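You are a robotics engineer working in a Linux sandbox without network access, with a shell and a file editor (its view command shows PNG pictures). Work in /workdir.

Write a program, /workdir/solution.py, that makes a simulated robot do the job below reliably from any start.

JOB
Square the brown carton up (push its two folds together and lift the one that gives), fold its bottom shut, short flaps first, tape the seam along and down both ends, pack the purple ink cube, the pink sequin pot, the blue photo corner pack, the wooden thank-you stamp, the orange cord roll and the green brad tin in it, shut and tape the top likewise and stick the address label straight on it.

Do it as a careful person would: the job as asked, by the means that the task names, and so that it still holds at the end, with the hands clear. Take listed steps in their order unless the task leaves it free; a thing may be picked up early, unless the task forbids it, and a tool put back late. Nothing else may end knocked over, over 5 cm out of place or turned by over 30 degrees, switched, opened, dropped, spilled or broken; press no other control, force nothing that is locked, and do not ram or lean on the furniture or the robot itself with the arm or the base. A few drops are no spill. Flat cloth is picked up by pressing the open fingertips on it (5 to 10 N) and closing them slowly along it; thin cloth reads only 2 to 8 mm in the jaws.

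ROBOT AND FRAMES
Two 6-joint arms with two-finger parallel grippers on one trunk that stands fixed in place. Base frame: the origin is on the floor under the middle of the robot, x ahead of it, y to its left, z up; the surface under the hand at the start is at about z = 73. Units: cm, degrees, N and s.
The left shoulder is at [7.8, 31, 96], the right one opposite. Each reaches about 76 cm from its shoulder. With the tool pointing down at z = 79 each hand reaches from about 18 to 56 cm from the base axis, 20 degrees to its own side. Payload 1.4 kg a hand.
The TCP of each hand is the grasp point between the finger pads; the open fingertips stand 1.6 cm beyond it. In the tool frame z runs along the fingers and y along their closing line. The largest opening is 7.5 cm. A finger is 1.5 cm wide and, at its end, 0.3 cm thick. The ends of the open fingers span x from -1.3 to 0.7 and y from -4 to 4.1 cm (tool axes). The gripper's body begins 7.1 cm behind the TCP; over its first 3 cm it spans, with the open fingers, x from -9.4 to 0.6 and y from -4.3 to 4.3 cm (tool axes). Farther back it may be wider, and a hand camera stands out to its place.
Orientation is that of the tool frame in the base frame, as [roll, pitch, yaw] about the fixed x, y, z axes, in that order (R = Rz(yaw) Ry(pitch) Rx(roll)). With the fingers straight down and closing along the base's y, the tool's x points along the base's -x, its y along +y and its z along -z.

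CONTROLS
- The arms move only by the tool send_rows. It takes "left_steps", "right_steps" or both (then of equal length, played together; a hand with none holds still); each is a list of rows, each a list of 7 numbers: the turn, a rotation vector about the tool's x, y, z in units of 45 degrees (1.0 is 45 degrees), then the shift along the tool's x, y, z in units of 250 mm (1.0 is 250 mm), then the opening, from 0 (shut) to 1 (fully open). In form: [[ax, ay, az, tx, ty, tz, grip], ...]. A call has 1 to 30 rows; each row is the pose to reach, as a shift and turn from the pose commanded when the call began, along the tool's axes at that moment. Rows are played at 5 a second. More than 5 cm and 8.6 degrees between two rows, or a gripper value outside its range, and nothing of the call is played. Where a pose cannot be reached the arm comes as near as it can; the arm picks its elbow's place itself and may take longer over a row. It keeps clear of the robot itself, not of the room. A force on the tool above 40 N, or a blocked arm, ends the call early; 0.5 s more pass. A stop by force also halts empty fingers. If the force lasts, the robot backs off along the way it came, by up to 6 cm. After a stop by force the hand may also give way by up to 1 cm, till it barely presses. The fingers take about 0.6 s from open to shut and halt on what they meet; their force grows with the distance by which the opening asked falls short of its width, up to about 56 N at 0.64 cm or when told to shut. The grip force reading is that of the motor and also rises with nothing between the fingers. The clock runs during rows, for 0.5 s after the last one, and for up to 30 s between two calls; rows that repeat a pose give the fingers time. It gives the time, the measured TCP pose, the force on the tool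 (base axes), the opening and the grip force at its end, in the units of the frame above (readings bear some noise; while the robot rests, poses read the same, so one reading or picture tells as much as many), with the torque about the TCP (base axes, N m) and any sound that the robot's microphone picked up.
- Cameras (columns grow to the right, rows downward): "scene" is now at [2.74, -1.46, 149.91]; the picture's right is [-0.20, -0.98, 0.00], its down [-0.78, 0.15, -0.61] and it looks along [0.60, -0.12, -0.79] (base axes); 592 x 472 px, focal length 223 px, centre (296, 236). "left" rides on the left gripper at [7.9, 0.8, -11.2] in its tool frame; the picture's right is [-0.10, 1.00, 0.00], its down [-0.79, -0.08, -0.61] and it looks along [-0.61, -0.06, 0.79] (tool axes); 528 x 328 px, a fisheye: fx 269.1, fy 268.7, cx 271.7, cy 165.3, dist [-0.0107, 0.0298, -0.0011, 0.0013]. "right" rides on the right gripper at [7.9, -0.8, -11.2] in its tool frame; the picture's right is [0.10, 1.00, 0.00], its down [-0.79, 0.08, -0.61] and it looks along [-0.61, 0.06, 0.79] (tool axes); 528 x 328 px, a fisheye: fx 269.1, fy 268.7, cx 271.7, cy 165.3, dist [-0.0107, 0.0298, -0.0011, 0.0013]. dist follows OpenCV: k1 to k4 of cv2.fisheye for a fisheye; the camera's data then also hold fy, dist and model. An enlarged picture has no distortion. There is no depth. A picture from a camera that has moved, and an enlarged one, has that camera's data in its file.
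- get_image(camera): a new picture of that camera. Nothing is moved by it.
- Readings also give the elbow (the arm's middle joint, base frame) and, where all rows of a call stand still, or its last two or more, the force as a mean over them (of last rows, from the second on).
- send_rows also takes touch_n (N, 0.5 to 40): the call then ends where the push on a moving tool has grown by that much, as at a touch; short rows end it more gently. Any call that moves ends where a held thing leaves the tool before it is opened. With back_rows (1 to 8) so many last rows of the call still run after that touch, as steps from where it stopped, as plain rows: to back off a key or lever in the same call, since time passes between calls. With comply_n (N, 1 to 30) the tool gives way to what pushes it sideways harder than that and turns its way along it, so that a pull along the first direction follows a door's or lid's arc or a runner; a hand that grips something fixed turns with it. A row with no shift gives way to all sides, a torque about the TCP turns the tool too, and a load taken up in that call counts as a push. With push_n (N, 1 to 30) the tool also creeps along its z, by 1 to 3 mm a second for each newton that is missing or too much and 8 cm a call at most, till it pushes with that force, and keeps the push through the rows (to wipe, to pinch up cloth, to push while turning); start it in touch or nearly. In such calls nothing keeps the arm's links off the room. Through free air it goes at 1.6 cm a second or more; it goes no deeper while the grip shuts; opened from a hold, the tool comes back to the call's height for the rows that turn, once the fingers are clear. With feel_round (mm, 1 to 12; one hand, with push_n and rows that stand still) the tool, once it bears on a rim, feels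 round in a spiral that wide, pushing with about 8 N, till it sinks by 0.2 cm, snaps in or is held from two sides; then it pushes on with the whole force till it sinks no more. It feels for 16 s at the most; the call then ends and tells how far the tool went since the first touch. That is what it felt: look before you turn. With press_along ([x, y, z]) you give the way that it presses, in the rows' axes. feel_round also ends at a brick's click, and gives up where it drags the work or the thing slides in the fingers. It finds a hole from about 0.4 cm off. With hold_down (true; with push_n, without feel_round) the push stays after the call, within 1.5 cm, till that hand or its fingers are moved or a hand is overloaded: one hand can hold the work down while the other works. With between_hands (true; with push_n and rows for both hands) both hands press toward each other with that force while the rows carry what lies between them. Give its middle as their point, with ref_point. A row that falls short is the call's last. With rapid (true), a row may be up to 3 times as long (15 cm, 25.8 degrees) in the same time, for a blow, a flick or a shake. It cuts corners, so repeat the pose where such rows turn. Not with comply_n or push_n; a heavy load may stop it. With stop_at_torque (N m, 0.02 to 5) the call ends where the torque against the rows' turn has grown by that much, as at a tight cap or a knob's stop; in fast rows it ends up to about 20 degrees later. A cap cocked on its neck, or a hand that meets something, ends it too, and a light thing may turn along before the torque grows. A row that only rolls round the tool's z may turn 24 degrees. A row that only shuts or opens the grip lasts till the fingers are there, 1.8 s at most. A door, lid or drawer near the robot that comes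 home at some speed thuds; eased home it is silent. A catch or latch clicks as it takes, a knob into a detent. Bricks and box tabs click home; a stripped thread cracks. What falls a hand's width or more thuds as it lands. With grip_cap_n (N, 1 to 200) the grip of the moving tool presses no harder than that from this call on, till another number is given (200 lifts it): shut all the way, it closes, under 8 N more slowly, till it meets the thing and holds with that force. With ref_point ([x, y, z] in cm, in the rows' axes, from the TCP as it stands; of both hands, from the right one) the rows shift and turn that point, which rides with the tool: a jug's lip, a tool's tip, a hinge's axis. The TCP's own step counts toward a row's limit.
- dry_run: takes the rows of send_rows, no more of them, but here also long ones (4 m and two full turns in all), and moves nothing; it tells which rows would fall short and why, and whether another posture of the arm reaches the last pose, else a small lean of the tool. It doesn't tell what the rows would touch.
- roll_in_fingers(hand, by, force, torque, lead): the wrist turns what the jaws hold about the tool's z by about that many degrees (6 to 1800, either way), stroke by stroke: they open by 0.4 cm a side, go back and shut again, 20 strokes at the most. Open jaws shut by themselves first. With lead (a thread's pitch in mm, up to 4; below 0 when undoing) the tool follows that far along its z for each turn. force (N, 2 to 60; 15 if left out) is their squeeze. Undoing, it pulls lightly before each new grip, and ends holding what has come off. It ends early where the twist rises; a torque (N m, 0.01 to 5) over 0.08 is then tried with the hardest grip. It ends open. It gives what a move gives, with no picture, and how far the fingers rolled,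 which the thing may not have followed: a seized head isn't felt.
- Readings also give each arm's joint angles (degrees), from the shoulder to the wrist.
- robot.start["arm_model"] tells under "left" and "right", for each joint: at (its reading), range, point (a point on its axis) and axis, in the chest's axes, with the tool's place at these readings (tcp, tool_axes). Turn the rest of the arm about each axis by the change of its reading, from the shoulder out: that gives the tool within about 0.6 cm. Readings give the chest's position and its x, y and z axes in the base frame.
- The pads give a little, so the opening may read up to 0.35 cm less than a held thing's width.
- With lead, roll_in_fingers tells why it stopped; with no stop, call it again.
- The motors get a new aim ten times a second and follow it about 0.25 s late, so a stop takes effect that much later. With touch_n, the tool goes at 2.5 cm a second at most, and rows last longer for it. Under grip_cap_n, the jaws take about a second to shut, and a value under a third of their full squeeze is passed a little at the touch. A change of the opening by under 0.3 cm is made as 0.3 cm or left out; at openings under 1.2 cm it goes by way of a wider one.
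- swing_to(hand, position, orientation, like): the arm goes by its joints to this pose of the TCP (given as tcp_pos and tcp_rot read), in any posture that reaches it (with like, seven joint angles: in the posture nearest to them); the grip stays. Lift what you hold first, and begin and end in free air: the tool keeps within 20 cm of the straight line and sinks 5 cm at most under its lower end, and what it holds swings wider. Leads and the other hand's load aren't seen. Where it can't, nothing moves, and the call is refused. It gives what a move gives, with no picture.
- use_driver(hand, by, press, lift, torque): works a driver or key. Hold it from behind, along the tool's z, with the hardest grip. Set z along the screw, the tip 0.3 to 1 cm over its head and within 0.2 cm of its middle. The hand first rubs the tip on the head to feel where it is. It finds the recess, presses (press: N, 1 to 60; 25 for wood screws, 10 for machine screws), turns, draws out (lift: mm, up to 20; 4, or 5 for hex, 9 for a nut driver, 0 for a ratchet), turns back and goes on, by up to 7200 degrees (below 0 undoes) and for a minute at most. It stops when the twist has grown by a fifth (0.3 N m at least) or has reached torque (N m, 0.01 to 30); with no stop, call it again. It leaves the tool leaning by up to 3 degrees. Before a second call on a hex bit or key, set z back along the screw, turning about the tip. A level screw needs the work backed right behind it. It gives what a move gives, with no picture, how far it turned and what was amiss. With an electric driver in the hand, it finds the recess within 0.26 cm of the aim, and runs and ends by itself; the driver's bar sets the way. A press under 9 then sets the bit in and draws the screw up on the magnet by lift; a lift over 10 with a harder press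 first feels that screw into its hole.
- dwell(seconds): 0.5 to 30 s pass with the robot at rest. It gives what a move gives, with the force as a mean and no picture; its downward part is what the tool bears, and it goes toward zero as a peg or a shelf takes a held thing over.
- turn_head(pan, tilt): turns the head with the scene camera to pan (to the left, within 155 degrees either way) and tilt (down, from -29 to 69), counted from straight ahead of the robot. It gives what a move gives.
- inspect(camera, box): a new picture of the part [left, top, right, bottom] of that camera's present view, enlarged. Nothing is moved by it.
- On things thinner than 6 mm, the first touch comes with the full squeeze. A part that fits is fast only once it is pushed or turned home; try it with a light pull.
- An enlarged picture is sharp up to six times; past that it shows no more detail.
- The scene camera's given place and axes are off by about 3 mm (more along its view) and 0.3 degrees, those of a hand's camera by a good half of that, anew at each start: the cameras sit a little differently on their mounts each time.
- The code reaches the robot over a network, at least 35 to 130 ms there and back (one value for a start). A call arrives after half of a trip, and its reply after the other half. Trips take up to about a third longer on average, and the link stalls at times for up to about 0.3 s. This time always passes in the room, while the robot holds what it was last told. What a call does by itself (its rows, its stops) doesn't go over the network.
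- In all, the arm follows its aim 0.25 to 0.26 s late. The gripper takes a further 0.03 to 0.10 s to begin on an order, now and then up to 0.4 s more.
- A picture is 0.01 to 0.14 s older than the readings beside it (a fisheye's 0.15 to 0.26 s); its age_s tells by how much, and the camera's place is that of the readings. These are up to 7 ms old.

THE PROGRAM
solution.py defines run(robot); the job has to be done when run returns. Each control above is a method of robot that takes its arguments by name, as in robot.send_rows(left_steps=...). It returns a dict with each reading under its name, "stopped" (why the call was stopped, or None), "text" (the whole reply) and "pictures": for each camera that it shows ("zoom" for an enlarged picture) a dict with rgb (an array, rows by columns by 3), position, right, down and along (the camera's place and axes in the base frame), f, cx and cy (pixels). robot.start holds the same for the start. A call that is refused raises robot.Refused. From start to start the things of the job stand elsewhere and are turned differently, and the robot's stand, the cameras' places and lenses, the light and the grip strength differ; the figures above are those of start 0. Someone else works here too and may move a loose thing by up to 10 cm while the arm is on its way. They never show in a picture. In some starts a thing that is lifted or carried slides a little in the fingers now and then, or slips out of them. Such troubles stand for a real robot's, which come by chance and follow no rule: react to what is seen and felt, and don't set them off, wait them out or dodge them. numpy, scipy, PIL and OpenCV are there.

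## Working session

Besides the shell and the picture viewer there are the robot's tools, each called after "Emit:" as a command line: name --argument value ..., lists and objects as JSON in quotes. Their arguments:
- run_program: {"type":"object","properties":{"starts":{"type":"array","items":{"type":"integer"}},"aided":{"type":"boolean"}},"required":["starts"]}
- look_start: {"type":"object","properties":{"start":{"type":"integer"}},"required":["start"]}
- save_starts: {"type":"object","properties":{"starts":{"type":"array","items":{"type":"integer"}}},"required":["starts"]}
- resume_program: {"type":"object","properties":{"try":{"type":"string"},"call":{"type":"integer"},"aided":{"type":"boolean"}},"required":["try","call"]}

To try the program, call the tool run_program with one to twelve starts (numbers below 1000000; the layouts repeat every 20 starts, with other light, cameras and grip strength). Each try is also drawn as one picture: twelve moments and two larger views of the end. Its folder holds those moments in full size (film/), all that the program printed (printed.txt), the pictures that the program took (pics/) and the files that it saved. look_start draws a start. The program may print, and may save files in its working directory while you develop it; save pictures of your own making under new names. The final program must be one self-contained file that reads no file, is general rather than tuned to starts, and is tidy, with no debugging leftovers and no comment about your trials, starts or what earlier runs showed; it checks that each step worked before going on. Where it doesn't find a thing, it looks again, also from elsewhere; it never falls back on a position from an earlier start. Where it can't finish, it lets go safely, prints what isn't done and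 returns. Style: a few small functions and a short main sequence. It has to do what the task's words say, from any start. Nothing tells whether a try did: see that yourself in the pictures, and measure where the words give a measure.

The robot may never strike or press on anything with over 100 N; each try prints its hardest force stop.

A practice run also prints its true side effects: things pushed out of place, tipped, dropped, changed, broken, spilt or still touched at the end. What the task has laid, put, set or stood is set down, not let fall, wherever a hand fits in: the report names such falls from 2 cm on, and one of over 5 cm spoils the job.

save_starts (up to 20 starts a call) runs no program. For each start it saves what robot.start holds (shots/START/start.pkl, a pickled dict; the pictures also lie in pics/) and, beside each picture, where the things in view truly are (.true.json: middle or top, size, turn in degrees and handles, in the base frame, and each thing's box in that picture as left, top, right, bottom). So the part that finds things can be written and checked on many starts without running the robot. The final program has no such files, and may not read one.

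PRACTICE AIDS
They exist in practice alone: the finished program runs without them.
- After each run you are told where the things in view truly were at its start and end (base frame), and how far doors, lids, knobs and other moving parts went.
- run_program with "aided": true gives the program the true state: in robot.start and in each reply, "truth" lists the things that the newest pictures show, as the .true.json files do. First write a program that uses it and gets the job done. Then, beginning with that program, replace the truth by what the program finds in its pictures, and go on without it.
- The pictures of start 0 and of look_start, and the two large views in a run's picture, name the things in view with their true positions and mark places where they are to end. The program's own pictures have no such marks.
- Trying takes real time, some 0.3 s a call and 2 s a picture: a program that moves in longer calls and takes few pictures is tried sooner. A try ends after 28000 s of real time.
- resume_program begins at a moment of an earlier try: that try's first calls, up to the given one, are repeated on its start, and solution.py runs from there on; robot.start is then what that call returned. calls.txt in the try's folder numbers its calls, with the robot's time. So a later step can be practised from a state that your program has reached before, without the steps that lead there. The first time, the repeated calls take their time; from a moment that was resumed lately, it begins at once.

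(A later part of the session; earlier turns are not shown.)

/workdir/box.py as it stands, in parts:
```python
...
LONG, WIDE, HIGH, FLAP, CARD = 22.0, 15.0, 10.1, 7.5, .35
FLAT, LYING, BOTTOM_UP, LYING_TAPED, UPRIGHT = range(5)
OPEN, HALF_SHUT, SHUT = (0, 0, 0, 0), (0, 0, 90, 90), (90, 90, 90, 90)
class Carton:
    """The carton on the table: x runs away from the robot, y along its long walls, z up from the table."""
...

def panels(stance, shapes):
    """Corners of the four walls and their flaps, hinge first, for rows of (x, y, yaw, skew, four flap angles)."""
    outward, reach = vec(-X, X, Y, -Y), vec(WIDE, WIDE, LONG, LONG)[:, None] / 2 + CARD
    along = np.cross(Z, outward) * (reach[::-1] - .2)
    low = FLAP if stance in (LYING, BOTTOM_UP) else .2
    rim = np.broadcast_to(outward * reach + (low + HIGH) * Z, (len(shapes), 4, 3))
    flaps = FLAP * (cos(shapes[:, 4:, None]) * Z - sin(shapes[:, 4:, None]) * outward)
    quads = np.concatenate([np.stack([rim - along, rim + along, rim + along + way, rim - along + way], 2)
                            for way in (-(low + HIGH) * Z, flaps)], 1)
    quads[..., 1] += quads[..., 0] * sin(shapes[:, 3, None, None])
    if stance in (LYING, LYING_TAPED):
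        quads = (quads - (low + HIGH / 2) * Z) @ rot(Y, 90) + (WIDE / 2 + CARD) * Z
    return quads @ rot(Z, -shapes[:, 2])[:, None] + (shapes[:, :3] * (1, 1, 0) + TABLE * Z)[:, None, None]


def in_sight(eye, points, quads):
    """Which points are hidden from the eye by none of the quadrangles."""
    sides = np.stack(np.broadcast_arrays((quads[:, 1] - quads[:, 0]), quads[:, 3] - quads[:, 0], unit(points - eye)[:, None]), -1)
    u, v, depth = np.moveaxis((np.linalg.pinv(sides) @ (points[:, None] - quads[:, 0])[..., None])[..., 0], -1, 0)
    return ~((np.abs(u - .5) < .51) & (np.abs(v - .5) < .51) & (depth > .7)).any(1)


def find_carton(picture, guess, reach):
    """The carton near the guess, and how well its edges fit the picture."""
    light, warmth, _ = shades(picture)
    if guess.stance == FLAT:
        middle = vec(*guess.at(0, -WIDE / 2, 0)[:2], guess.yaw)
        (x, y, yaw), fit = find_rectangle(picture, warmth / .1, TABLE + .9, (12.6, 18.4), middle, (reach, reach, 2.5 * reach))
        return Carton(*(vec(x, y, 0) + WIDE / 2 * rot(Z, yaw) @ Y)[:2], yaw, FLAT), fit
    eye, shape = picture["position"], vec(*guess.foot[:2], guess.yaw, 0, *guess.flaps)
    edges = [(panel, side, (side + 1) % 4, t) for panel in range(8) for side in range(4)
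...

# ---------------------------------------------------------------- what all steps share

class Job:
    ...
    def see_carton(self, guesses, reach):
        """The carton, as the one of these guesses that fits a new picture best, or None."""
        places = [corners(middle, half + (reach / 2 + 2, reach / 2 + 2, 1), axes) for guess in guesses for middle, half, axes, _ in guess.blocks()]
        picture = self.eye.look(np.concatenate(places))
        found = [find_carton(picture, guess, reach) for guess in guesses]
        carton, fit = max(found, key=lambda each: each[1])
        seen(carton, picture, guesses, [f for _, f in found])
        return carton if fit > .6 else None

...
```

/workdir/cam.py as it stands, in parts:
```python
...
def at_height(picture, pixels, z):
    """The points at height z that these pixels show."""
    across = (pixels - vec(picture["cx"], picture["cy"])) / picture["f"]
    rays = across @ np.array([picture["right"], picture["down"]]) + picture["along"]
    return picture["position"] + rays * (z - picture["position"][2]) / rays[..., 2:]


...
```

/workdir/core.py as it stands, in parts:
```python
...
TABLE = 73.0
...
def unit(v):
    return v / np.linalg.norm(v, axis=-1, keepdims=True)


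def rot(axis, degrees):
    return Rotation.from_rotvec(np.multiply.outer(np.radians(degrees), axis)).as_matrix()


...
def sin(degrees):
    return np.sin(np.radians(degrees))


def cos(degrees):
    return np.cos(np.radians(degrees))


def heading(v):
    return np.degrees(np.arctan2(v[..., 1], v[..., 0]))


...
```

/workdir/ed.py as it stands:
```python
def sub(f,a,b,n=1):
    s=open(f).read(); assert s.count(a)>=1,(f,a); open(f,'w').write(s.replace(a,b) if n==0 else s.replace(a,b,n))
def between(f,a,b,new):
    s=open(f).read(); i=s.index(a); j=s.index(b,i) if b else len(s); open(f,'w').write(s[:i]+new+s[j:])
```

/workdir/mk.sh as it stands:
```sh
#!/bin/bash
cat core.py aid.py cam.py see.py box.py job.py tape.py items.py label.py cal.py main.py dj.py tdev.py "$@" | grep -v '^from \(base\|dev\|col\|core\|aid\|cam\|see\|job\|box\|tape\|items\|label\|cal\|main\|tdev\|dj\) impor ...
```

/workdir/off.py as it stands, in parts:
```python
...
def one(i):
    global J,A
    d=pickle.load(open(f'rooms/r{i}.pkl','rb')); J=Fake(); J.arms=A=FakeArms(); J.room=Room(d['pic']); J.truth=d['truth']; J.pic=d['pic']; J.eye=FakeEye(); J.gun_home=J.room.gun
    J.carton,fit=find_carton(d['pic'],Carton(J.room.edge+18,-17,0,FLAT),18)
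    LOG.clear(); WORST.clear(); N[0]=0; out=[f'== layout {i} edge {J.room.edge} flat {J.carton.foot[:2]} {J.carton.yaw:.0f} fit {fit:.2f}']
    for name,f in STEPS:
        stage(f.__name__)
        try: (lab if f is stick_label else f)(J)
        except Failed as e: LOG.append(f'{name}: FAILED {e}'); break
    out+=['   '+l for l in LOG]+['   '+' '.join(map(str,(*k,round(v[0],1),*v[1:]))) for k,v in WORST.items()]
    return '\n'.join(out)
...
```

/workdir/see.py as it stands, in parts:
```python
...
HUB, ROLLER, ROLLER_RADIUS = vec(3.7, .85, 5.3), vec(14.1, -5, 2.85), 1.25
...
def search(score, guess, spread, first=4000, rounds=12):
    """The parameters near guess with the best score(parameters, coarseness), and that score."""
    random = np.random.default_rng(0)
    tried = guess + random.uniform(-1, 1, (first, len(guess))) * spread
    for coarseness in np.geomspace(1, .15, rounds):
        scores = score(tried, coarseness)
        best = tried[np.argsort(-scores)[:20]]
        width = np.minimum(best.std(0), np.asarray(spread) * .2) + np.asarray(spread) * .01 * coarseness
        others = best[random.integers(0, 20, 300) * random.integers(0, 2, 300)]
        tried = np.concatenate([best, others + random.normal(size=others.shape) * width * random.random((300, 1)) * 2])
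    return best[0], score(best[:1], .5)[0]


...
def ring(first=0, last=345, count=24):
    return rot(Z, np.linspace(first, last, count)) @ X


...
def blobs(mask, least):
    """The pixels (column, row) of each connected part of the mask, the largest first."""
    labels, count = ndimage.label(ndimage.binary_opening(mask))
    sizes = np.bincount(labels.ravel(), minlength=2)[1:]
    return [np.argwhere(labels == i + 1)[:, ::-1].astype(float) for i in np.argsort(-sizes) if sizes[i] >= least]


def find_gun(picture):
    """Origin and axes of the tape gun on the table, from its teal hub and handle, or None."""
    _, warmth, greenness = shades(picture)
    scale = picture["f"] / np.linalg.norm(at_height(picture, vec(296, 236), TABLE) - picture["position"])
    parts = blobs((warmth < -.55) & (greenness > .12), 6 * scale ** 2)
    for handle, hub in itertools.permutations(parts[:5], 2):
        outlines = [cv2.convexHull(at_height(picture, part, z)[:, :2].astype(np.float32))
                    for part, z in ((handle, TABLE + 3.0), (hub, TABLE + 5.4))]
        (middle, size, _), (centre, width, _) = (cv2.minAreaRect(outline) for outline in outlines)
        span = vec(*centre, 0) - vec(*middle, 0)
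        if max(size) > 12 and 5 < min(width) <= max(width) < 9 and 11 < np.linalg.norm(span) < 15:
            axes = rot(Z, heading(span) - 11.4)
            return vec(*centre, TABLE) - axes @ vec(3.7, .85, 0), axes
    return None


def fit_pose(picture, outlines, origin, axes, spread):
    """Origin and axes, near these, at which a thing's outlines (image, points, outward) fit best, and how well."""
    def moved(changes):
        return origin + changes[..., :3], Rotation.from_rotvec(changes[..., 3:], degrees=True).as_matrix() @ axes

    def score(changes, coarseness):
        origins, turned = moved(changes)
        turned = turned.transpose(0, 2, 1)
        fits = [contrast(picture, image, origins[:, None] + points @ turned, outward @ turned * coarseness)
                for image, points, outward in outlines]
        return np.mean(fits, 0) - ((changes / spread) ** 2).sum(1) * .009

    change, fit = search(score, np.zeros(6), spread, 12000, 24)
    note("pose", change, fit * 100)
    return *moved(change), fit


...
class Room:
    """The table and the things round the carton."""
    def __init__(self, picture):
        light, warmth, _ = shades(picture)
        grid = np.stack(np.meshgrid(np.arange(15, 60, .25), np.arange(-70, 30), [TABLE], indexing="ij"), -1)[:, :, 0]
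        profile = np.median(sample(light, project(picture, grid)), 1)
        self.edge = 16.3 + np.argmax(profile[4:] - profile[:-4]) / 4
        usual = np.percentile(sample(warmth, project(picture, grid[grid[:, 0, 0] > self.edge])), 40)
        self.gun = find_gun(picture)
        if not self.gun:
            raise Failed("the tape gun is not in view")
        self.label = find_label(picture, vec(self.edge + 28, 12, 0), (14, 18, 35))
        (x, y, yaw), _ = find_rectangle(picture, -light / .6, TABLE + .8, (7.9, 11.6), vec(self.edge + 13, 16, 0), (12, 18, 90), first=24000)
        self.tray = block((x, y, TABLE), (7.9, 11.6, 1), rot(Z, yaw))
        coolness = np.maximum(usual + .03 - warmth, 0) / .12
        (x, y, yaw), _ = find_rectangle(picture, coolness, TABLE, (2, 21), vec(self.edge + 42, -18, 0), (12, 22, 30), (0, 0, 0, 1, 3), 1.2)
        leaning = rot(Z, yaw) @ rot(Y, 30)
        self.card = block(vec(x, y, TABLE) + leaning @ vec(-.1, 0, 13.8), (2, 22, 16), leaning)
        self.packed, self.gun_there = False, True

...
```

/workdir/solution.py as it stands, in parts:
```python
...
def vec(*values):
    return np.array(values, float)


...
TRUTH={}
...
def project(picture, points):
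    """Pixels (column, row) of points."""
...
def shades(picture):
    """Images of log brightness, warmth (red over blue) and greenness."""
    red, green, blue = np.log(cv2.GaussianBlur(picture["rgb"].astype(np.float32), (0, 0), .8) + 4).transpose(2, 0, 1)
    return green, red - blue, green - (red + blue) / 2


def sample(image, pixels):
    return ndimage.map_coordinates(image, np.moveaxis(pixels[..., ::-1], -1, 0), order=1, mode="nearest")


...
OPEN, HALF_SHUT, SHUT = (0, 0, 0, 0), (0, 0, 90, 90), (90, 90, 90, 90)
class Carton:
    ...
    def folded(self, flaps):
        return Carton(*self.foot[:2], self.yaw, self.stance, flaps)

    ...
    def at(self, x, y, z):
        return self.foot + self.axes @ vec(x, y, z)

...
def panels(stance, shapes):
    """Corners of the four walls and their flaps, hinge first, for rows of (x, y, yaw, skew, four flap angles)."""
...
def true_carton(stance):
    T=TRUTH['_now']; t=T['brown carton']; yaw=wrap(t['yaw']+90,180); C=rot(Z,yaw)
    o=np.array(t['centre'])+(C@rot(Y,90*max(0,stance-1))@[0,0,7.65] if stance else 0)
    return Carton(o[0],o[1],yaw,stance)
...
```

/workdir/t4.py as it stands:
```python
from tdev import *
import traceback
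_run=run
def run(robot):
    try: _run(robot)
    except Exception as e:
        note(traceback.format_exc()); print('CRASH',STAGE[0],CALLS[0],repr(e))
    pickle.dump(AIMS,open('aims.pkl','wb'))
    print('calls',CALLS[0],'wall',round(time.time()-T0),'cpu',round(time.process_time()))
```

```bash
cd /workdir && cat > b1.py <<'E'
import sys,pickle,glob
exec(open('solution.py').read())
def cases():
    out=[];seenk=set()
    for f in sorted(glob.glob('runs/*/look*.pkl')):
        d=pickle.load(open(f,'rb')); T=d['truth'] or {}
        if 'brown carton' not in T or 'flaps' not in d: continue
        t=T['brown carton']; st=d['stance']
        if t['tilt']<20 and 'brown carton back wall' in T and T['brown carton back wall']['now']>170: st=0
        TRUTH['_now']=T; c=true_carton(st); fl=tuple(int(round(x/90))*90 for x in d['flaps']) if st in(2,4) else OPEN
        key=(f.split('/')[1].split('_')[1],st,fl,tuple((c.foot/2).round()))
        if key in seenk: continue
        seenk.add(key); out.append((f,d['pic'],c.folded(fl)))
    for i in range(20):
        d=pickle.load(open(f'rooms/r{i}.pkl','rb')); T=d['truth']
        if 'brown carton' in T: TRUTH['_now']=T; out.append((f'room{i}',d['pic'],true_carton(0)))
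    return out
if __name__=='__main__':
  for f,pic,c in cases():
    L,W,Gr=shades(pic)
    if c.stance==0: P=np.array([c.at(x,y,.9) for x in(-9,-3,3,9) for y in(-22,-15,-8,0,7)])
    else:
        Q=panels(c.stance,vec(*c.foot[:2],c.yaw,0,*c.flaps)[None])[0]
        P=np.array([q[0]+(q[1]-q[0])*u+(q[3]-q[0])*v for q in Q for u in(.25,.75) for v in (.3,.7)])
    px=project(pic,P); w=sample(W,px); g=sample(Gr,px); l=sample(L,px)
    print(f[5:32],c.progress,'w',np.percentile(w,(0,20,50,100)),'g',np.percentile(g,(0,50,100)),'l',np.percentile(l,(0,50,100)).round(1),'pic w',np.percentile(W,(20,40)))
E
python3 b1.py
```

```text
077_start1/look140.pkl (2, 360) w [-0.38 -0.22  0.18  0.45] g [-0.17 -0.07  0.  ] l [2.9 4.9 5.6] pic w [-0.09  0.05]
077_start1/look183.pkl (2, 360) w [-0.    0.19  0.21  0.46] g [-0.08 -0.06  0.  ] l [4.2 5.2 5.6] pic w [0.05 0.11]
079_start1/look218.pkl (2, 360) w [-0.    0.06  0.39  0.47] g [-0.14 -0.06  0.  ] l [2.1 4.5 5.6] pic w [0.04 0.11]
080_start1/look230.pkl (3, 0) w [0.02 0.03 0.05 0.35] g [-0.08 -0.06 -0.01] l [4.3 4.9 5.3] pic w [0.03 0.07]
080_start1/look240.pkl (4, 0) w [0.01 0.04 0.07 0.26] g [-0.07 -0.06 -0.05] l [4.1 5.  5.2] pic w [0.02 0.05]
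081_start1/look231.pkl (3, 0) w [-0.    0.12  0.22  0.31] g [-0.09 -0.07  0.  ] l [4.2 5.1 5.6] pic w [0.05 0.09]
081_start1/look248.pkl (4, 0) w [-0.    0.03  0.16  0.46] g [-0.11 -0.07  0.  ] l [2.9 4.4 5.6] pic w [0.02 0.07]
082_start1/look232.pkl (3, 0) w [-0.    0.17  0.22  0.38] g [-0.08 -0.06  0.06] l [3.5 5.1 5.6] pic w [0.04 0.09]
082_start1/look249.pkl (4, 0) w [0.   0.1  0.22 0.37] g [-0.11 -0.07  0.02] l [3.7 5.  5.6] pic w [0.03 0.09]
083_start1/look234.pkl (3, 0) w [-0.    0.12  0.22  0.43] g [-0.08 -0.06  0.02] l [3.5 5.1 5.6] pic w [0.05 0.09]
083_start1/look252.pkl (4, 0) w [0.01 0.12 0.27 0.59] g [-0.1  -0.07  0.01] l [3.5 4.7 5.6] pic w [0.03 0.07]
084_start1/look234.pkl (3, 0) w [-0.    0.09  0.28  0.68] g [-0.1  -0.07  0.08] l [3.2 4.3 5.6] pic w [0.03 0.08]
084_start1/look252.pkl (4, 0) w [0.   0.03 0.13 0.92] g [-0.08 -0.06  0.09] l [4.1 4.9 5.6] pic w [0.03 0.08]
085_start1/look234.pkl (3, 0) w [-0.    0.16  0.22  0.31] g [-0.07 -0.06  0.01] l [4.5 5.1 5.6] pic w [0.02 0.06]
085_start1/look252.pkl (4, 0) w [-0.    0.09  0.28  0.56] g [-0.09 -0.06  0.06] l [3.4 4.6 5.6] pic w [0.02 0.08]
086_start1/look237.pkl (3, 0) w [-0.    0.14  0.22  0.32] g [-0.08 -0.06  0.01] l [4.1 5.2 5.6] pic w [0.04 0.09]
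086_start1/look274.pkl (4, 0) w [-0.    0.12  0.33  0.52] g [-0.09 -0.07  0.08] l [3.6 4.4 5.6] pic w [0.05 0.09]
086_start1/look289.pkl (4, 0) w [0.   0.1  0.31 0.42] g [-0.1  -0.07  0.02] l [3.3 4.4 5.6] pic w [0.05 0.09]
086_start1/look319.pkl (4, 0) w [-0.    0.11  0.37  0.47] g [-0.1  -0.06  0.  ] l [3.4 4.3 5.6] pic w [0.06 0.09]
086_start1/look335.pkl (4, 0) w [-0.    0.11  0.35  0.51] g [-0.09 -0.06  0.  ] l [3.3 4.3 5.6] pic w [0.06 0.1 ]
089_start1/look398.pkl (4, 0) w [0.   0.08 0.28 0.53] g [-0.09 -0.06  0.04] l [3.7 4.6 5.6] pic w [0.02 0.08]
089_start1/look430.pkl (4, 180) w [0.05 0.21 0.27 0.54] g [-0.08 -0.07 -0.01] l [3.5 4.8 5.3] pic w [0.02 0.07]
089_start1/look439.pkl (4, 180) w [0.05 0.24 0.37 0.49] g [-0.08 -0.06 -0.01] l [3.8 4.4 5.5] pic w [0.03 0.1 ]
090_start1/look432.pkl (4, 180) w [0.03 0.21 0.27 0.52] g [-0.08 -0.06  0.03] l [3.6 4.8 5.4] pic w [0.02 0.07]
091_start1/look498.pkl (4, 360) w [-0.35 -0.14  0.2   0.44] g [-0.14 -0.06 -0.03] l [3.7 4.5 5.4] pic w [-0.08  0.05]
094_start1/look501.pkl (4, 360) w [-0.4  -0.12  0.2   0.47] g [-0.15 -0.06 -0.01] l [2.4 5.  5.5] pic w [-0.09  0.04]
097_start17/look50.pkl (0, 0) w [0.22 0.22 0.23 0.26] g [-0.05 -0.04 -0.03] l [4.8 4.9 5. ] pic w [-0.14  0.01]
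097_start5/look103.pkl (2, 0) w [-0.    0.1   0.16  0.66] g [-0.06 -0.04  0.  ] l [3.  4.8 5.4] pic w [-0.02  0.05]
097_start5/look112.pkl (2, 0) w [-0.17  0.1   0.16  0.64] g [-0.06 -0.04  0.  ] l [3.2 5.  5.4] pic w [-0.02  0.05]
097_start5/look51.pkl (1, 0) w [-0.01  0.05  0.23  0.31] g [-0.05 -0.03  0.01] l [3.8 4.9 5.5] pic w [-0.02  0.04]
097_start5/look62.pkl (2, 0) w [-0.01  0.06  0.2   0.56] g [-0.07 -0.04  0.01] l [2.9 4.4 5.5] pic w [-0.03  0.04]
097_start7/look100.pkl (2, 180) w [-0.05  0.14  0.17  0.44] g [-0.07 -0.04 -0.03] l [3.7 4.5 5.1] pic w [-0.08 -0.04]
097_start7/look108.pkl (2, 180) w [0.07 0.15 0.21 0.64] g [-0.06 -0.03  0.02] l [2.9 4.3 5.4] pic w [-0.06 -0.03]
097_start7/look45.pkl (1, 0) w [-0.05  0.04  0.14  0.24] g [-0.06 -0.04 -0.03] l [4.2 5.  5.1] pic w [-0.07 -0.04]
097_start7/look56.pkl (2, 0) w [-0.06 -0.03  0.17  0.49] g [-0.06 -0.04 -0.02] l [3.6 4.4 5.3] pic w [-0.09 -0.04]
100_start1/look103.pkl (0, 0) w [0.21 0.22 0.23 0.27] g [-0.07 -0.06 -0.06] l [4.9 5.  5.2] pic w [0.01 0.06]
100_start1/look115.pkl (0, 0) w [0.21 0.22 0.25 0.29] g [-0.08 -0.06 -0.06] l [4.7 4.9 5.1] pic w [-0.08  0.07]
100_start5/look6.pkl (0, 0) w [0.2  0.21 0.22 0.25] g [-0.04 -0.03 -0.03] l [4.9 5.  5.1] pic w [-0.13  0.01]
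100_start9/look107.pkl (0, 0) w [0.17 0.18 0.19 0.21] g [-0.04 -0.04 -0.03] l [4.9 4.9 5.1] pic w [-0.05 -0.02]
100_start9/look120.pkl (0, 0) w [-0.32  0.16  0.23  0.24] g [-0.09 -0.04 -0.04] l [3.4 4.7 5. ] pic w [-0.05 -0.01]
100_start9/look167.pkl (1, 0) w [0.03 0.1  0.18 0.34] g [-0.06 -0.04 -0.03] l [3.8 4.9 5.3] pic w [-0.04  0.02]
100_start9/look178.pkl (2, 0) w [-0.    0.04  0.22  0.44] g [-0.05 -0.04 -0.01] l [3.2 4.3 5.5] pic w [-0.06  0.02]
100_start9/look210.pkl (2, 180) w [-0.03  0.18  0.21  0.38] g [-0.06 -0.04 -0.04] l [3.2 4.3 5.1] pic w [-0.05  0.01]
100_start9/look218.pkl (2, 180) w [0.13 0.16 0.25 0.61] g [-0.07 -0.04 -0.  ] l [3.1 4.3 5.3] pic w [-0.09  0.01]
100_start9/look252.pkl (2, 360) w [-0.28 -0.13  0.2   0.43] g [-0.1  -0.04 -0.02] l [2.9 4.1 5.3] pic w [-0.19 -0.01]
100_start9/look285.pkl (2, 360) w [0.12 0.16 0.25 0.74] g [-0.06 -0.04  0.02] l [2.9 4.5 5.4] pic w [-0.09  0.01]
100_start9/look319.pkl (2, 360) w [-0.29 -0.07  0.19  0.49] g [-0.11 -0.04 -0.02] l [3.3 4.8 5.4] pic w [-0.19 -0.01]
100_start9/look417.pkl (3, 0) w [0.05 0.15 0.18 0.68] g [-0.05 -0.04  0.06] l [4.5 5.  5.2] pic w [-0.17 -0.01]
100_start9/look439.pkl (4, 0) w [-0.02  0.1   0.25  0.53] g [-0.05 -0.04 -0.02] l [3.2 4.2 5.5] pic w [-0.15 -0.01]
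 (0, 0) w [0.17 0.18 0.2  0.22] g [-0.03 -0.02 -0.02] l [4.9 4.9 5.1] pic w [-0.35 -0.09]
 (0, 0) w [0.21 0.22 0.23 0.27] g [-0.07 -0.06 -0.06] l [4.8 5.  5.2] pic w [-0.28 -0.02]
 (0, 0) w [0.17 0.17 0.2  0.21] g [-0.04 -0.04 -0.04] l [4.9 4.9 5.1] pic w [-0.35 -0.09]
 (0, 0) w [0.15 0.15 0.18 0.2 ] g [-0.03 -0.02 -0.01] l [4.9 5.  5.1] pic w [-0.36 -0.11]
 (0, 0) w [0.21 0.22 0.24 0.27] g [-0.05 -0.05 -0.04] l [4.8 4.9 5.1] pic w [-0.3  -0.01]
 (0, 0) w [0.19 0.21 0.22 0.25] g [-0.04 -0.03 -0.03] l [4.9 5.  5.1] pic w [-0.25 -0.06]
 (0, 0) w [0.16 0.18 0.2  0.22] g [-0.04 -0.03 -0.03] l [4.7 4.8 5. ] pic w [-0.36 -0.2 ]
 (0, 0) w [0.13 0.14 0.15 0.17] g [-0.04 -0.04 -0.04] l [4.9 5.  5.1] pic w [-0.4  -0.16]
 (0, 0) w [0.24 0.25 0.27 0.28] g [-0.07 -0.06 -0.05] l [4.9 4.9 5. ] pic w [-0.27 -0.03]
 (0, 0) w [0.16 0.18 0.19 0.21] g [-0.04 -0.04 -0.03] l [4.9 4.9 5.1] pic w [-0.35 -0.11]
0 (0, 0) w [0.13 0.14 0.17 0.19] g [-0.04 -0.03 -0.02] l [4.8 4.9 5. ] pic w [-0.39 -0.16]
1 (0, 0) w [0.12 0.13 0.14 0.16] g [-0.04 -0.04 -0.03] l [5.  5.1 5.2] pic w [-0.41 -0.17]
2 (0, 0) w [0.18 0.21 0.23 0.28] g [-0.03 -0.02 -0.01] l [4.5 4.8 5. ] pic w [-0.32 -0.06]
3 (0, 0) w [0.21 0.23 0.24 0.27] g [-0.02 -0.01  0.  ] l [5.  5.  5.1] pic w [-0.27 -0.05]
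4 (0, 0) w [0.24 0.25 0.27 0.28] g [-0.04 -0.02 -0.02] l [4.8 4.9 5. ] pic w [-0.28 -0.12]
5 (0, 0) w [0.13 0.13 0.16 0.19] g [-0.04 -0.04 -0.03] l [4.7 4.8 5. ] pic w [-0.4  -0.15]
6 (0, 0) w [0.21 0.22 0.25 0.27] g [-0.05 -0.04 -0.03] l [4.7 4.8 5. ] pic w [-0.3  -0.13]
7 (0, 0) w [0.21 0.22 0.24 0.26] g [-0.05 -0.04 -0.04] l [4.8 4.9 5. ] pic w [-0.31 -0.12]
8 (0, 0) w [0.22 0.24 0.27 0.31] g [-0.05 -0.05 -0.04] l [4.6 4.8 5. ] pic w [-0.29 -0.03]
9 (0, 0) w [0.27 0.29 0.3  0.34] g [-0.04 -0.03 -0.02] l [5.  5.1 5.2] pic w [-0.02  0.04]
```

```bash
cd /workdir && python3 - <<'E'
from ed import *
between('box.py','def panels(','def in_sight','''def panels(stance, shapes):
    """Corners of the four walls and their flaps, hinge first, for rows of (x, y, yaw, skew, four flap angles)."""
    outward, reach = vec(-X, X, Y, -Y), vec(WIDE, WIDE, LONG, LONG)[:, None] / 2 + CARD
    along = np.cross(Z, outward) * (reach[::-1] - .2)
    low = FLAP if stance in (LYING, BOTTOM_UP) else .2
    rim = np.broadcast_to(outward * reach + (low + HIGH) * Z, (len(shapes), 4, 3))
    flaps = FLAP * (cos(shapes[:, 4:, None]) * Z - sin(shapes[:, 4:, None]) * outward)
    quads = np.concatenate([np.stack([rim - along, rim + along, rim + along + way, rim - along + way], 2)
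                            for way in (-(low + HIGH) * Z, flaps)], 1)
    quads[..., 1] += quads[..., 0] * sin(shapes[:, 3, None, None])
    if stance in (LYING, LYING_TAPED):
        quads = (quads - (low + HIGH / 2) * Z) @ rot(Y, 90) + (WIDE / 2 + CARD) * Z
    if stance == FLAT:
        quads = vec((-12.6, -25.9, .9), (-12.6, 10.9, .9), (12.6, 10.9, .9), (12.6, -25.9, .9))
    return quads @ rot(Z, -shapes[:, 2])[:, None] + (shapes[:, :3] * (1, 1, 0) + TABLE * Z)[:, None, None]


''')
between('box.py','def find_carton(','# ---------------------------------------------------------------- what all','''def find_carton(picture, guess, reach, table):
    """The carton near the guess, and how well its edges fit those in the picture that border on something warmer than the table."""
    light, warmth, _ = shades(picture)
    brown = np.maximum(np.clip((warmth - table - .03) / .08, 0, 1), np.clip((light - 5.1) * 2, 0, .6))
    eye, shape = picture["position"], vec(*guess.foot[:2], guess.yaw, 0, *guess.flaps)
    edges = [(panel, side, (side + 1) % 4, t) for panel in range(8) for side in range(4)
             if side or panel > 3 and guess.flaps[panel - 4] > 45
             for t in np.linspace(.12, .88, 4 if side % 2 else 9 - panel % 4 // 2 * 3)]
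    if guess.stance == FLAT:
        edges = [(0, side, (side + 1) % 4, t) for side in range(4) for t in np.linspace(.05, .95, 12)]

    def outline(shapes, chosen):
        quads, (panel, first, last) = panels(guess.stance, shapes), chosen[:, :3].T.astype(int)
        ways = quads[:, panel, last] - quads[:, panel, first]
        return quads[:, panel, first] + ways * chosen[:, 3:], ways

    for band, spread, count in ((1.6, (reach, reach, 3 * reach, 0, 0, 0, 0, 0), 1300 + 2 * reach ** 3),
                                (.9, (1, 1, 4, 8, 20, 20, 20, 20), 1000)):
        chosen = np.array(edges)
        chosen = chosen[in_sight(eye, outline(shape[None], chosen)[0][0], panels(guess.stance, shape[None])[0])]

        def score(shapes, coarseness):
            points, ways = outline(shapes, chosen)
            across = unit(np.cross(ways, points - eye)) * band * coarseness
            pixels = project(picture, np.stack([points - across, points + across]))
            steps = [np.diff(sample(image, pixels), axis=0)[0] / size for image, size in ((light, .5), (warmth, .13))]
            fits = np.tanh(np.hypot(*steps)) * (.2 + .8 * sample(brown, pixels).max(0))
            return fits.mean(1) - np.abs(shapes[:, 3:] - (0, *guess.flaps)).sum(1) * 3e-4

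        shape, fit = search(score, shape, spread, count, 16)
    return Carton(*shape[:3], guess.stance, guess.flaps, shape[3]), fit


''')
sub('box.py','find_carton(picture, guess, reach) for','find_carton(picture, guess, reach, self.room.warmth) for')
sub('see.py','usual = np.percentile','self.warmth = np.percentile')
sub('see.py','np.maximum(usual + .03','np.maximum(self.warmth + .03')
sub('see.py','''        tried = np.concatenate([best, others + random.normal(size=others.shape) * width * random.random((300, 1)) * 2])
''','''        others = others + random.normal(size=others.shape) * width * random.random((300, 1)) * 2
        tried = np.concatenate([best, guess + np.clip(others - guess, -1.3 * np.array(spread), 1.3 * np.array(spread))])
''')
sub('see.py','''        if max(size) > 12 and 5 < min(width) <= max(width) < 9 and 11 < np.linalg.norm(span) < 15:
            axes = rot(Z, heading(span) - 11.4)''','''        if max(size) > 6 and min(size) < 5.5 and 5 < min(width) <= max(width) < 9 and 4 < np.linalg.norm(span) - max(size) / 2 < 8.5:
            axes = rot(Z, heading(span) - np.degrees(np.arcsin(2.55 / np.linalg.norm(span))))''')
sub('off.py',"0,FLAT),18)","0,FLAT),18,J.room.warmth)")
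E
./mk.sh t4.py; cat > b2.py <<'E'
from b1 import *
import os
from multiprocessing import Pool
TW={}
def tw(f):
    n=int(f[4:]) if f.startswith('room') else int(re.findall(r'start(\d+)',f)[0])
    if n not in TW: TW[n]=Room(pickle.load(open(f'rooms/r{n}.pkl','rb'))['pic'])
    return TW[n]
C=[c for c in cases() if not re.search('08[0-5]_',c[0]) or 'look23' in c[0] and '083' in c[0]]
def one(i):
    f,pic,c=C[i]; room=tw(f); w=room.warmth; r=np.random.default_rng(i); t=time.time()
    if f.startswith('room'): g,reach=Carton(room.edge+18,-17,0,FLAT),18
    else: g,reach=Carton(*(c.foot[:2]+r.uniform(-7,7,2)),c.yaw+r.uniform(-15,15),c.stance,c.flaps),12
    a,fit=find_carton(pic,g,reach,w); t=time.time()-t
    others=[Carton(*c.foot[:2],c.yaw,s,fl) for s,fl in {0:[(1,OPEN)],1:[(0,OPEN),(2,OPEN)],2:[(1,OPEN),(3,OPEN),(2,OPEN),(2,HALF_SHUT),(2,SHUT)],3:[(2,SHUT),(4,OPEN)],4:[(3,OPEN),(4,OPEN),(4,HALF_SHUT),(4,SHUT)]}[c.stance] if (s,fl)!=(c.stance,c.flaps)]
    return f"{f[-24:]:24} {c.progress} fit {fit:.2f} err {vec(*(a.foot-c.foot)[:2],a.yaw-c.yaw).round(1)} t{t:.1f} others "+' '.join(f'{o.progress}:{find_carton(pic,o,12,w)[1]:.2f}' for o in others)
with Pool(2) as p:
    for o in p.imap(one,range(len(C))): print(o)
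E
OMP_NUM_THREADS=1 python3 b2.py
```

```text
s/077_start1/look140.pkl (2, 360) fit 0.66 err [-0.4 -0.2 -0.2] t0.5 others (1, 0):0.56 (3, 0):0.61 (2, 0):0.56 (2, 180):0.57
s/077_start1/look183.pkl (2, 360) fit 0.63 err [-0.5 -0.2  0.4] t0.5 others (1, 0):0.54 (3, 0):0.59 (2, 0):0.48 (2, 180):0.58
s/079_start1/look218.pkl (2, 360) fit 0.70 err [-0.4 -0.4  1. ] t0.5 others (1, 0):0.54 (3, 0):0.53 (2, 0):0.50 (2, 180):0.69
s/083_start1/look234.pkl (3, 0) fit 0.81 err [-0.5 -0.4 -0.2] t0.4 others (2, 360):0.44 (4, 0):0.62
s/086_start1/look237.pkl (3, 0) fit 0.79 err [-0.6 -0.5 -0.4] t0.4 others (2, 360):0.39 (4, 0):0.59
s/086_start1/look274.pkl (4, 0) fit 0.82 err [-0.5 -0.6  1.2] t0.5 others (3, 0):0.72 (4, 180):0.65 (4, 360):0.48
s/086_start1/look289.pkl (4, 0) fit 0.84 err [-0.6 -0.5  0.5] t0.5 others (3, 0):0.65 (4, 180):0.64 (4, 360):0.49
s/086_start1/look319.pkl (4, 0) fit 0.85 err [-0.6 -0.5  1.2] t0.5 others (3, 0):0.74 (4, 180):0.71 (4, 360):0.54
s/086_start1/look335.pkl (4, 0) fit 0.84 err [-0.4 -0.5  1.1] t0.5 others (3, 0):0.75 (4, 180):0.74 (4, 360):0.52
s/089_start1/look398.pkl (4, 0) fit 0.84 err [-0.5 -0.6  1.5] t0.5 others (3, 0):0.79 (4, 180):0.70 (4, 360):0.58
s/089_start1/look430.pkl (4, 180) fit 0.79 err [-0.4 -0.6  1.4] t0.5 others (3, 0):0.63 (4, 0):0.68 (4, 360):0.51
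s/089_start1/look439.pkl (4, 180) fit 0.88 err [-0.5 -0.4  0.6] t0.4 others (3, 0):0.57 (4, 0):0.76 (4, 360):0.66
s/090_start1/look432.pkl (4, 180) fit 0.78 err [-0.6 -0.5  1.1] t0.5 others (3, 0):0.63 (4, 0):0.67 (4, 360):0.50
s/091_start1/look498.pkl (4, 360) fit 0.60 err [-0.4 -0.5 -0.6] t0.5 others (3, 0):0.53 (4, 0):0.46 (4, 180):0.52
s/094_start1/look501.pkl (4, 360) fit 0.56 err [-0.6 -0.4  0.5] t0.6 others (3, 0):0.52 (4, 0):0.51 (4, 180):0.54
s/097_start17/look50.pkl (0, 0) fit 0.83 err [-0.1 -0.1  0.7] t0.2 others (1, 0):0.44
s/097_start5/look103.pkl (2, 0) fit 0.80 err [ 0.8 -0.6  1.1] t0.4 others (1, 0):0.57 (3, 0):0.56 (2, 180):0.67 (2, 360):0.47
s/097_start5/look112.pkl (2, 0) fit 0.75 err [ 0.7 -0.5  0.7] t0.4 others (1, 0):0.55 (3, 0):0.55 (2, 180):0.68 (2, 360):0.50
ns/097_start5/look51.pkl (1, 0) fit 0.88 err [0.3 0.6 0.1] t0.4 others (0, 0):0.46 (2, 0):0.42
ns/097_start5/look62.pkl (2, 0) fit 0.73 err [ 1.  -0.8 -0.8] t0.5 others (1, 0):0.45 (3, 0):0.49 (2, 180):0.60 (2, 360):0.49multiprocessing.pool.RemoteTraceback: 
"""
Traceback (most recent call last):
  File "/workdir/b2.py", line 11, in one
    f,pic,c=C[i]; room=tw(f); w=room.warmth; r=np.random.default_rng(i); t=time.time()
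                       ~~^^^
  File "/workdir/b2.py", line 7, in tw
    if n not in TW: TW[n]=Room(pickle.load(open(f'rooms/r{n}.pkl','rb'))['pic'])
                          ~~~~^^^^^^^^^^^^^^^^^^^^^^^^^^^^^^^^^^^^^^^^^^^^^^^^^^
  File "<string>", line 557, in __init__
b1.Failed: the tape gun is not in view
"""

The above exception was the direct cause of the following exception:

Traceback (most recent call last):
  File "/workdir/b2.py", line 18, in <module>
    for o in p.imap(one,range(len(C))): print(o)
             ~~~~~~^^^^^^^^^^^^^^^^^^^
b1.Failed: the tape gun is not in view
```

```bash
cd /workdir && cat > b3.py <<'E'
from b1 import *
def load(p):
    d=json.load(open(p+'.json')); d={k:(np.array(v) if isinstance(v,list) else v) for k,v in d.items()}; d['rgb']=cv2.imread(p+'.png')[...,::-1].copy(); return d
def dbg(picture):
    _, warmth, greenness = shades(picture)
    scale = picture["f"] / np.linalg.norm(at_height(picture, vec(296, 236), TABLE) - picture["position"])
    parts = blobs((warmth < -.55) & (greenness > .12), 6 * scale ** 2); o=[]
    for handle, hub in itertools.permutations(parts[:5], 2):
        outlines = [cv2.convexHull(at_height(picture, part, z)[:, :2].astype(np.float32)) for part, z in ((handle, TABLE + 3.0), (hub, TABLE + 5.4))]
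        (middle, size, _), (centre, width, _) = (cv2.minAreaRect(outline) for outline in outlines)
        d=np.linalg.norm(vec(*centre)-middle)
        if d<16 and min(width)>4.5 and max(width)<10: o.append((vec(*size).round(1),vec(*width).round(1),round(d,1)))
    return o
if __name__=='__main__':
  for i in range(20):
    d=pickle.load(open(f'rooms/r{i}.pkl','rb')); g=find_gun(d['pic']); t=d['truth'].get('teal tape gun')
    print(i,dbg(d['pic']),g and t and ((g[0]-t['centre'])[:2],round(heading(g[1]@X)-t['yaw'],1)))
  for p in ('100_start5/pics/130','100_start5/pics/131','100_start17/pics/133','100_start17/pics/134'):
    pic=load('runs/'+p+'_zoom'); g=find_gun(pic); print(p,dbg(pic),g and (g[0],heading(g[1]@X)))
E
python3 b3.py; cat runs/100_start5/pics/131_zoom.json | head -c 600
```

```text
0 [(array([14.5,  5.7]), array([6.8, 6.6]), np.float64(12.4))] None
1 [(array([14. ,  4.7]), array([6.9, 6.5]), np.float64(12.5))] (array([-0.63, -0.22]), np.float64(-1.0))
2 [(array([ 5. , 14.9]), array([6.8, 6.5]), np.float64(12.4))] None
3 [(array([14.4,  5.4]), array([6.8, 6.4]), np.float64(12.4))] None
4 [(array([13.6,  5.7]), array([6.8, 6.4]), np.float64(12.4))] None
5 [(array([13.8,  5.2]), array([6.7, 6.4]), np.float64(12.3))] (array([0.01, 0.57]), np.float64(-1.8))
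6 [(array([13.9,  4.9]), array([6.9, 7. ]), np.float64(12.7))] (array([ 0.17, -0.29]), np.float64(0.8))
7 [(array([13.4,  5.9]), array([6.9, 6.6]), np.float64(12.4))] None
8 [(array([13.9,  5.2]), array([6.8, 6.6]), np.float64(12.5))] None
9 [(array([14.5,  5.3]), array([6.8, 6.5]), np.float64(12.5))] None
10 [(array([13.9,  5.3]), array([6.8, 6.7]), np.float64(12.6))] None
11 [(array([13.3,  5.6]), array([6.8, 6.6]), np.float64(12.5))] None
12 [(array([14. ,  5.8]), array([6.7, 6.5]), np.float64(12.5))] None
13 [(array([13.8,  5.1]), array([6.5, 6.1]), np.float64(12.3))] None
14 [(array([13.3,  5.9]), array([6.9, 6.6]), np.float64(12.6))] None
15 [(array([13.7,  5.8]), array([6.9, 6.7]), np.float64(12.6))] None
16 [(array([13.9,  4.4]), array([6.8, 6.9]), np.float64(12.5))] (array([ 0.33, -0.2 ]), np.float64(-1.6))
17 [(array([ 5.1, 14. ]), array([6.8, 6.5]), np.float64(12.3))] (array([-0.11,  0.4 ]), np.float64(-1.6))
18 [(array([13.5,  4.7]), array([6.7, 6.7]), np.float64(12.6))] (array([ 0.12, -0.31]), np.float64(0.1))
19 [(array([13.9,  5.1]), array([6.3, 6. ]), np.float64(12.6))] None
100_start5/pics/130 [(array([11.8,  5.7]), array([6.8, 6.5]), np.float64(11.9))] None
100_start5/pics/131 [(array([11.9,  6.2]), array([7. , 6.8]), np.float64(12.0))] None
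100_start17/pics/133 [(array([7.4, 7.2]), array([5.7, 7.5]), np.float64(9.2)), (array([5.9, 7.8]), array([7.1, 6.9]), np.float64(9.0))] None
100_start17/pics/134 [(array([7.2, 6.8]), array([5.6, 7.8]), np.float64(9.2)), (array([5.8, 8.1]), array([7. , 6.6]), np.float64(9.0))] None
{"position": [2.38, -1.86, 149.57], "right": [-0.2586, -0.966, 0.0], "down": [-0.7906, 0.2116, -0.5746], "along": [0.5551, -0.1486, -0.8184], "f": 723.4, "cx": -174.5, "cy": 170.0, "age_s": 0.019}
```

```bash
cd /workdir && python3 - <<'E'
from ed import *
between('see.py','def find_gun(','def fit_pose','''def find_gun(picture):
    """Origin and axes of the tape gun on the table, from its teal hub within the roll and its teal handle, or None."""
    _, warmth, greenness = shades(picture)
    teal = (warmth < -.55) & (greenness > .12)
    handle = np.array(list(itertools.product(range(-15, -3), (-2.8, -1.7, -.6), (1.4, 2.9, 4.4)))) - HUB
    turns = rot(Z, np.arange(-180, 180, .5))
    for part in blobs(teal, 100):
        centre, width, _ = cv2.minAreaRect(np.float32(at_height(picture, part, TABLE + 5.4)[:, :2]))
        hub = vec(*centre, TABLE + HUB[2])
        if 5 < min(width) <= max(width) < 9 and np.median(sample(warmth, project(picture, hub + 4.6 * ring()))) > .5:
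            fits = ndimage.gaussian_filter1d(sample(teal * 1., project(picture, hub + handle @ turns.transpose(0, 2, 1))).mean(1), 4)
            if fits.max() > .2:
                return hub - turns[fits.argmax()] @ HUB, turns[fits.argmax()]
    return None


''')
sub('b3.py',"print(i,dbg(d['pic']),g and t and ((g[0]-t['centre'])[:2],round(heading(g[1]@X)-t['yaw'],1)))","print(i,g and (g[0],round(heading(g[1]@X),1)),t and (t['centre'],t['yaw']))")
sub('b3.py',"print(p,dbg(pic),","print(p,")
E
./mk.sh t4.py; python3 b3.py; OMP_NUM_THREADS=1 python3 b2.py | tail -n +21
```

```text
0 (array([ 55.97, -62.63,  73.  ]), np.float64(4.0)) None
1 (array([ 45.87, -50.81,  73.  ]), np.float64(2.0)) ([46.5, -50.6, 75.9], 3.0)
2 (array([ 57.85, -61.34,  73.  ]), np.float64(-4.0)) None
3 (array([ 48.43, -59.22,  73.  ]), np.float64(1.5)) None
4 (array([ 55.31, -55.22,  73.  ]), np.float64(14.5)) None
5 (array([ 47.43, -53.18,  73.  ]), np.float64(13.0)) ([47.4, -53.7, 75.9], 14.0)
6 (array([ 37.67, -51.6 ,  73.  ]), np.float64(2.0)) ([37.5, -51.3, 75.9], 1.0)
7 (array([ 49.72, -56.56,  73.  ]), np.float64(17.5)) None
8 (array([ 52.17, -48.56,  73.  ]), np.float64(9.5)) None
9 (array([ 51.34, -57.01,  73.  ]), np.float64(0.0)) None
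10 (array([ 52.85, -52.99,  73.  ]), np.float64(10.5)) None
11 (array([ 40.04, -60.26,  73.  ]), np.float64(17.0)) ([40.0, -61.1, 75.9], 16.0)
12 (array([ 49.82, -52.8 ,  73.  ]), np.float64(11.5)) ([50.0, -52.2, 75.9], 13.0)
13 (array([ 51.22, -47.64,  73.  ]), np.float64(8.5)) None
14 (array([ 41.52, -60.02,  73.  ]), np.float64(19.5)) ([40.8, -59.8, 75.9], 20.0)
15 (array([ 52.54, -54.82,  73.  ]), np.float64(24.5)) None
16 (array([ 36.06, -43.1 ,  73.  ]), np.float64(4.0)) ([35.7, -42.8, 75.9], 4.0)
17 (array([ 38.21, -60.41,  73.  ]), np.float64(-2.0)) ([38.3, -60.7, 75.9], -2.0)
18 (array([ 37.09, -48.74,  73.  ]), np.float64(9.0)) ([37.0, -48.5, 75.9], 10.0)
19 (array([ 55.71, -56.92,  73.  ]), np.float64(8.5)) None
100_start5/pics/130 (array([ 34.72, -63.82,  73.  ]), np.float64(27.0))
100_start5/pics/131 (array([ 34.69, -63.85,  73.  ]), np.float64(27.500000000000004))
100_start17/pics/133 (array([ 28.28, -67.72,  73.  ]), np.float64(29.500000000000004))
100_start17/pics/134 (array([ 28.34, -67.67,  73.  ]), np.float64(29.500000000000004))
s/097_start7/look100.pkl (2, 180) fit 0.71 err [ 0.4 -1.1  0.4] t0.4 others (1, 0):0.61 (3, 0):0.61 (2, 0):0.60 (2, 360):0.46
s/097_start7/look108.pkl (2, 180) fit 0.88 err [ 0.5 -1.2  0.7] t0.5 others (1, 0):0.57 (3, 0):0.61 (2, 0):0.79 (2, 360):0.65
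ns/097_start7/look45.pkl (1, 0) fit 0.86 err [ 0.3 -0.4 -0.9] t0.4 others (0, 0):0.42 (2, 0):0.62
ns/097_start7/look56.pkl (2, 0) fit 0.80 err [ 0.5 -1.7  1.4] t0.5 others (1, 0):0.64 (3, 0):0.63 (2, 180):0.64 (2, 360):0.50
s/100_start1/look103.pkl (0, 0) fit 0.90 err [-0.7 -0.5  0.2] t0.2 others (1, 0):0.42
s/100_start1/look115.pkl (0, 0) fit 0.82 err [-0.7 -0.5  0.7] t0.2 others (1, 0):0.42
uns/100_start5/look6.pkl (0, 0) fit 0.91 err [ 0.5  0.2 -0.3] t0.2 others (1, 0):0.38
s/100_start9/look107.pkl (0, 0) fit 0.92 err [ 0.6 -0.6 -0. ] t0.2 others (1, 0):0.49
s/100_start9/look120.pkl (0, 0) fit 0.77 err [ 0.5 -0.7  0.9] t0.2 others (1, 0):0.43
s/100_start9/look167.pkl (1, 0) fit 0.82 err [ 0.8 -0.2 -0.4] t0.4 others (0, 0):0.43 (2, 0):0.51
s/100_start9/look178.pkl (2, 0) fit 0.84 err [ 0.8 -0.7  2.1] t0.5 others (1, 0):0.66 (3, 0):0.62 (2, 180):0.67 (2, 360):0.49
s/100_start9/look210.pkl (2, 180) fit 0.78 err [ 0.7 -0.7  1.1] t0.5 others (1, 0):0.61 (3, 0):0.57 (2, 0):0.68 (2, 360):0.52
s/100_start9/look218.pkl (2, 180) fit 0.90 err [ 0.8 -0.6  0.9] t0.4 others (1, 0):0.54 (3, 0):0.55 (2, 0):0.82 (2, 360):0.66
s/100_start9/look252.pkl (2, 360) fit 0.60 err [ 0.7 -0.5  1.7] t0.6 others (1, 0):0.56 (3, 0):0.53 (2, 0):0.47 (2, 180):0.57
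s/100_start9/look285.pkl (2, 360) fit 0.77 err [ 0.8 -0.7  0.8] t0.5 others (1, 0):0.57 (3, 0):0.55 (2, 0):0.69 (2, 180):0.74
s/100_start9/look319.pkl (2, 360) fit 0.64 err [ 0.8 -0.6  0.3] t0.6 others (1, 0):0.58 (3, 0):0.60 (2, 0):0.53 (2, 180):0.55
s/100_start9/look417.pkl (3, 0) fit 0.84 err [ 0.7 -0.7 -0.3] t0.4 others (2, 360):0.49 (4, 0):0.57
s/100_start9/look439.pkl (4, 0) fit 0.88 err [ 0.5 -0.6 -0.5] t0.5 others (3, 0):0.76 (4, 180):0.65 (4, 360):0.52
room0                    (0, 0) fit 0.86 err [0.2 0.4 0.2] t0.3 others (1, 0):0.33
room1                    (0, 0) fit 0.86 err [-0.7 -0.4  0.2] t0.3 others (1, 0):0.39
room2                    (0, 0) fit 0.87 err [-0.1 -0.2  0.3] t0.3 others (1, 0):0.36
room3                    (0, 0) fit 0.85 err [-0.5 -0.4  0.3] t0.3 others (1, 0):0.43
room4                    (0, 0) fit 0.86 err [-0.1 -0.5  0.7] t0.3 others (1, 0):0.38
room5                    (0, 0) fit 0.85 err [ 0.4  0.2 -0.2] t0.3 others (1, 0):0.32
room6                    (0, 0) fit 0.81 err [ 0.1 -0.  -0.4] t0.3 others (1, 0):0.42
room7                    (0, 0) fit 0.87 err [ 0.2 -1.   0.2] t0.4 others (1, 0):0.33
room8                    (0, 0) fit 0.84 err [ 0.2 -0.2  0. ] t0.3 others (1, 0):0.43
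room9                    (0, 0) fit 0.86 err [ 0.6 -0.5 -0. ] t0.3 others (1, 0):0.47
room10                   (0, 0) fit 0.86 err [0.6 0.3 0.8] t0.3 others (1, 0):0.39
room11                   (0, 0) fit 0.85 err [-0.1  0.4  0.7] t0.3 others (1, 0):0.46
room12                   (0, 0) fit 0.83 err [-0.1 -0.8 -0. ] t0.3 others (1, 0):0.40
room13                   (0, 0) fit 0.85 err [-0.4  0.3  0.2] t0.3 others (1, 0):0.31
room14                   (0, 0) fit 0.80 err [ 0.8 -0.4  0.2] t0.3 others (1, 0):0.46
room15                   (0, 0) fit 0.78 err [ 0.5 -0.8 -0.2] t0.3 others (1, 0):0.34
room16                   (0, 0) fit 0.87 err [ 0.3 -0.4  0.1] t0.3 others (1, 0):0.32
room17                   (0, 0) fit 0.79 err [ 0.1 -0.1  0.5] t0.4 others (1, 0):0.42
room18                   (0, 0) fit 0.85 err [ 0.1 -0.5  0.2] t0.3 others (1, 0):0.36
room19                   (0, 0) fit 0.80 err [ 0.7 -0.2 -0.3] t0.3 others (1, 0):0.33
```

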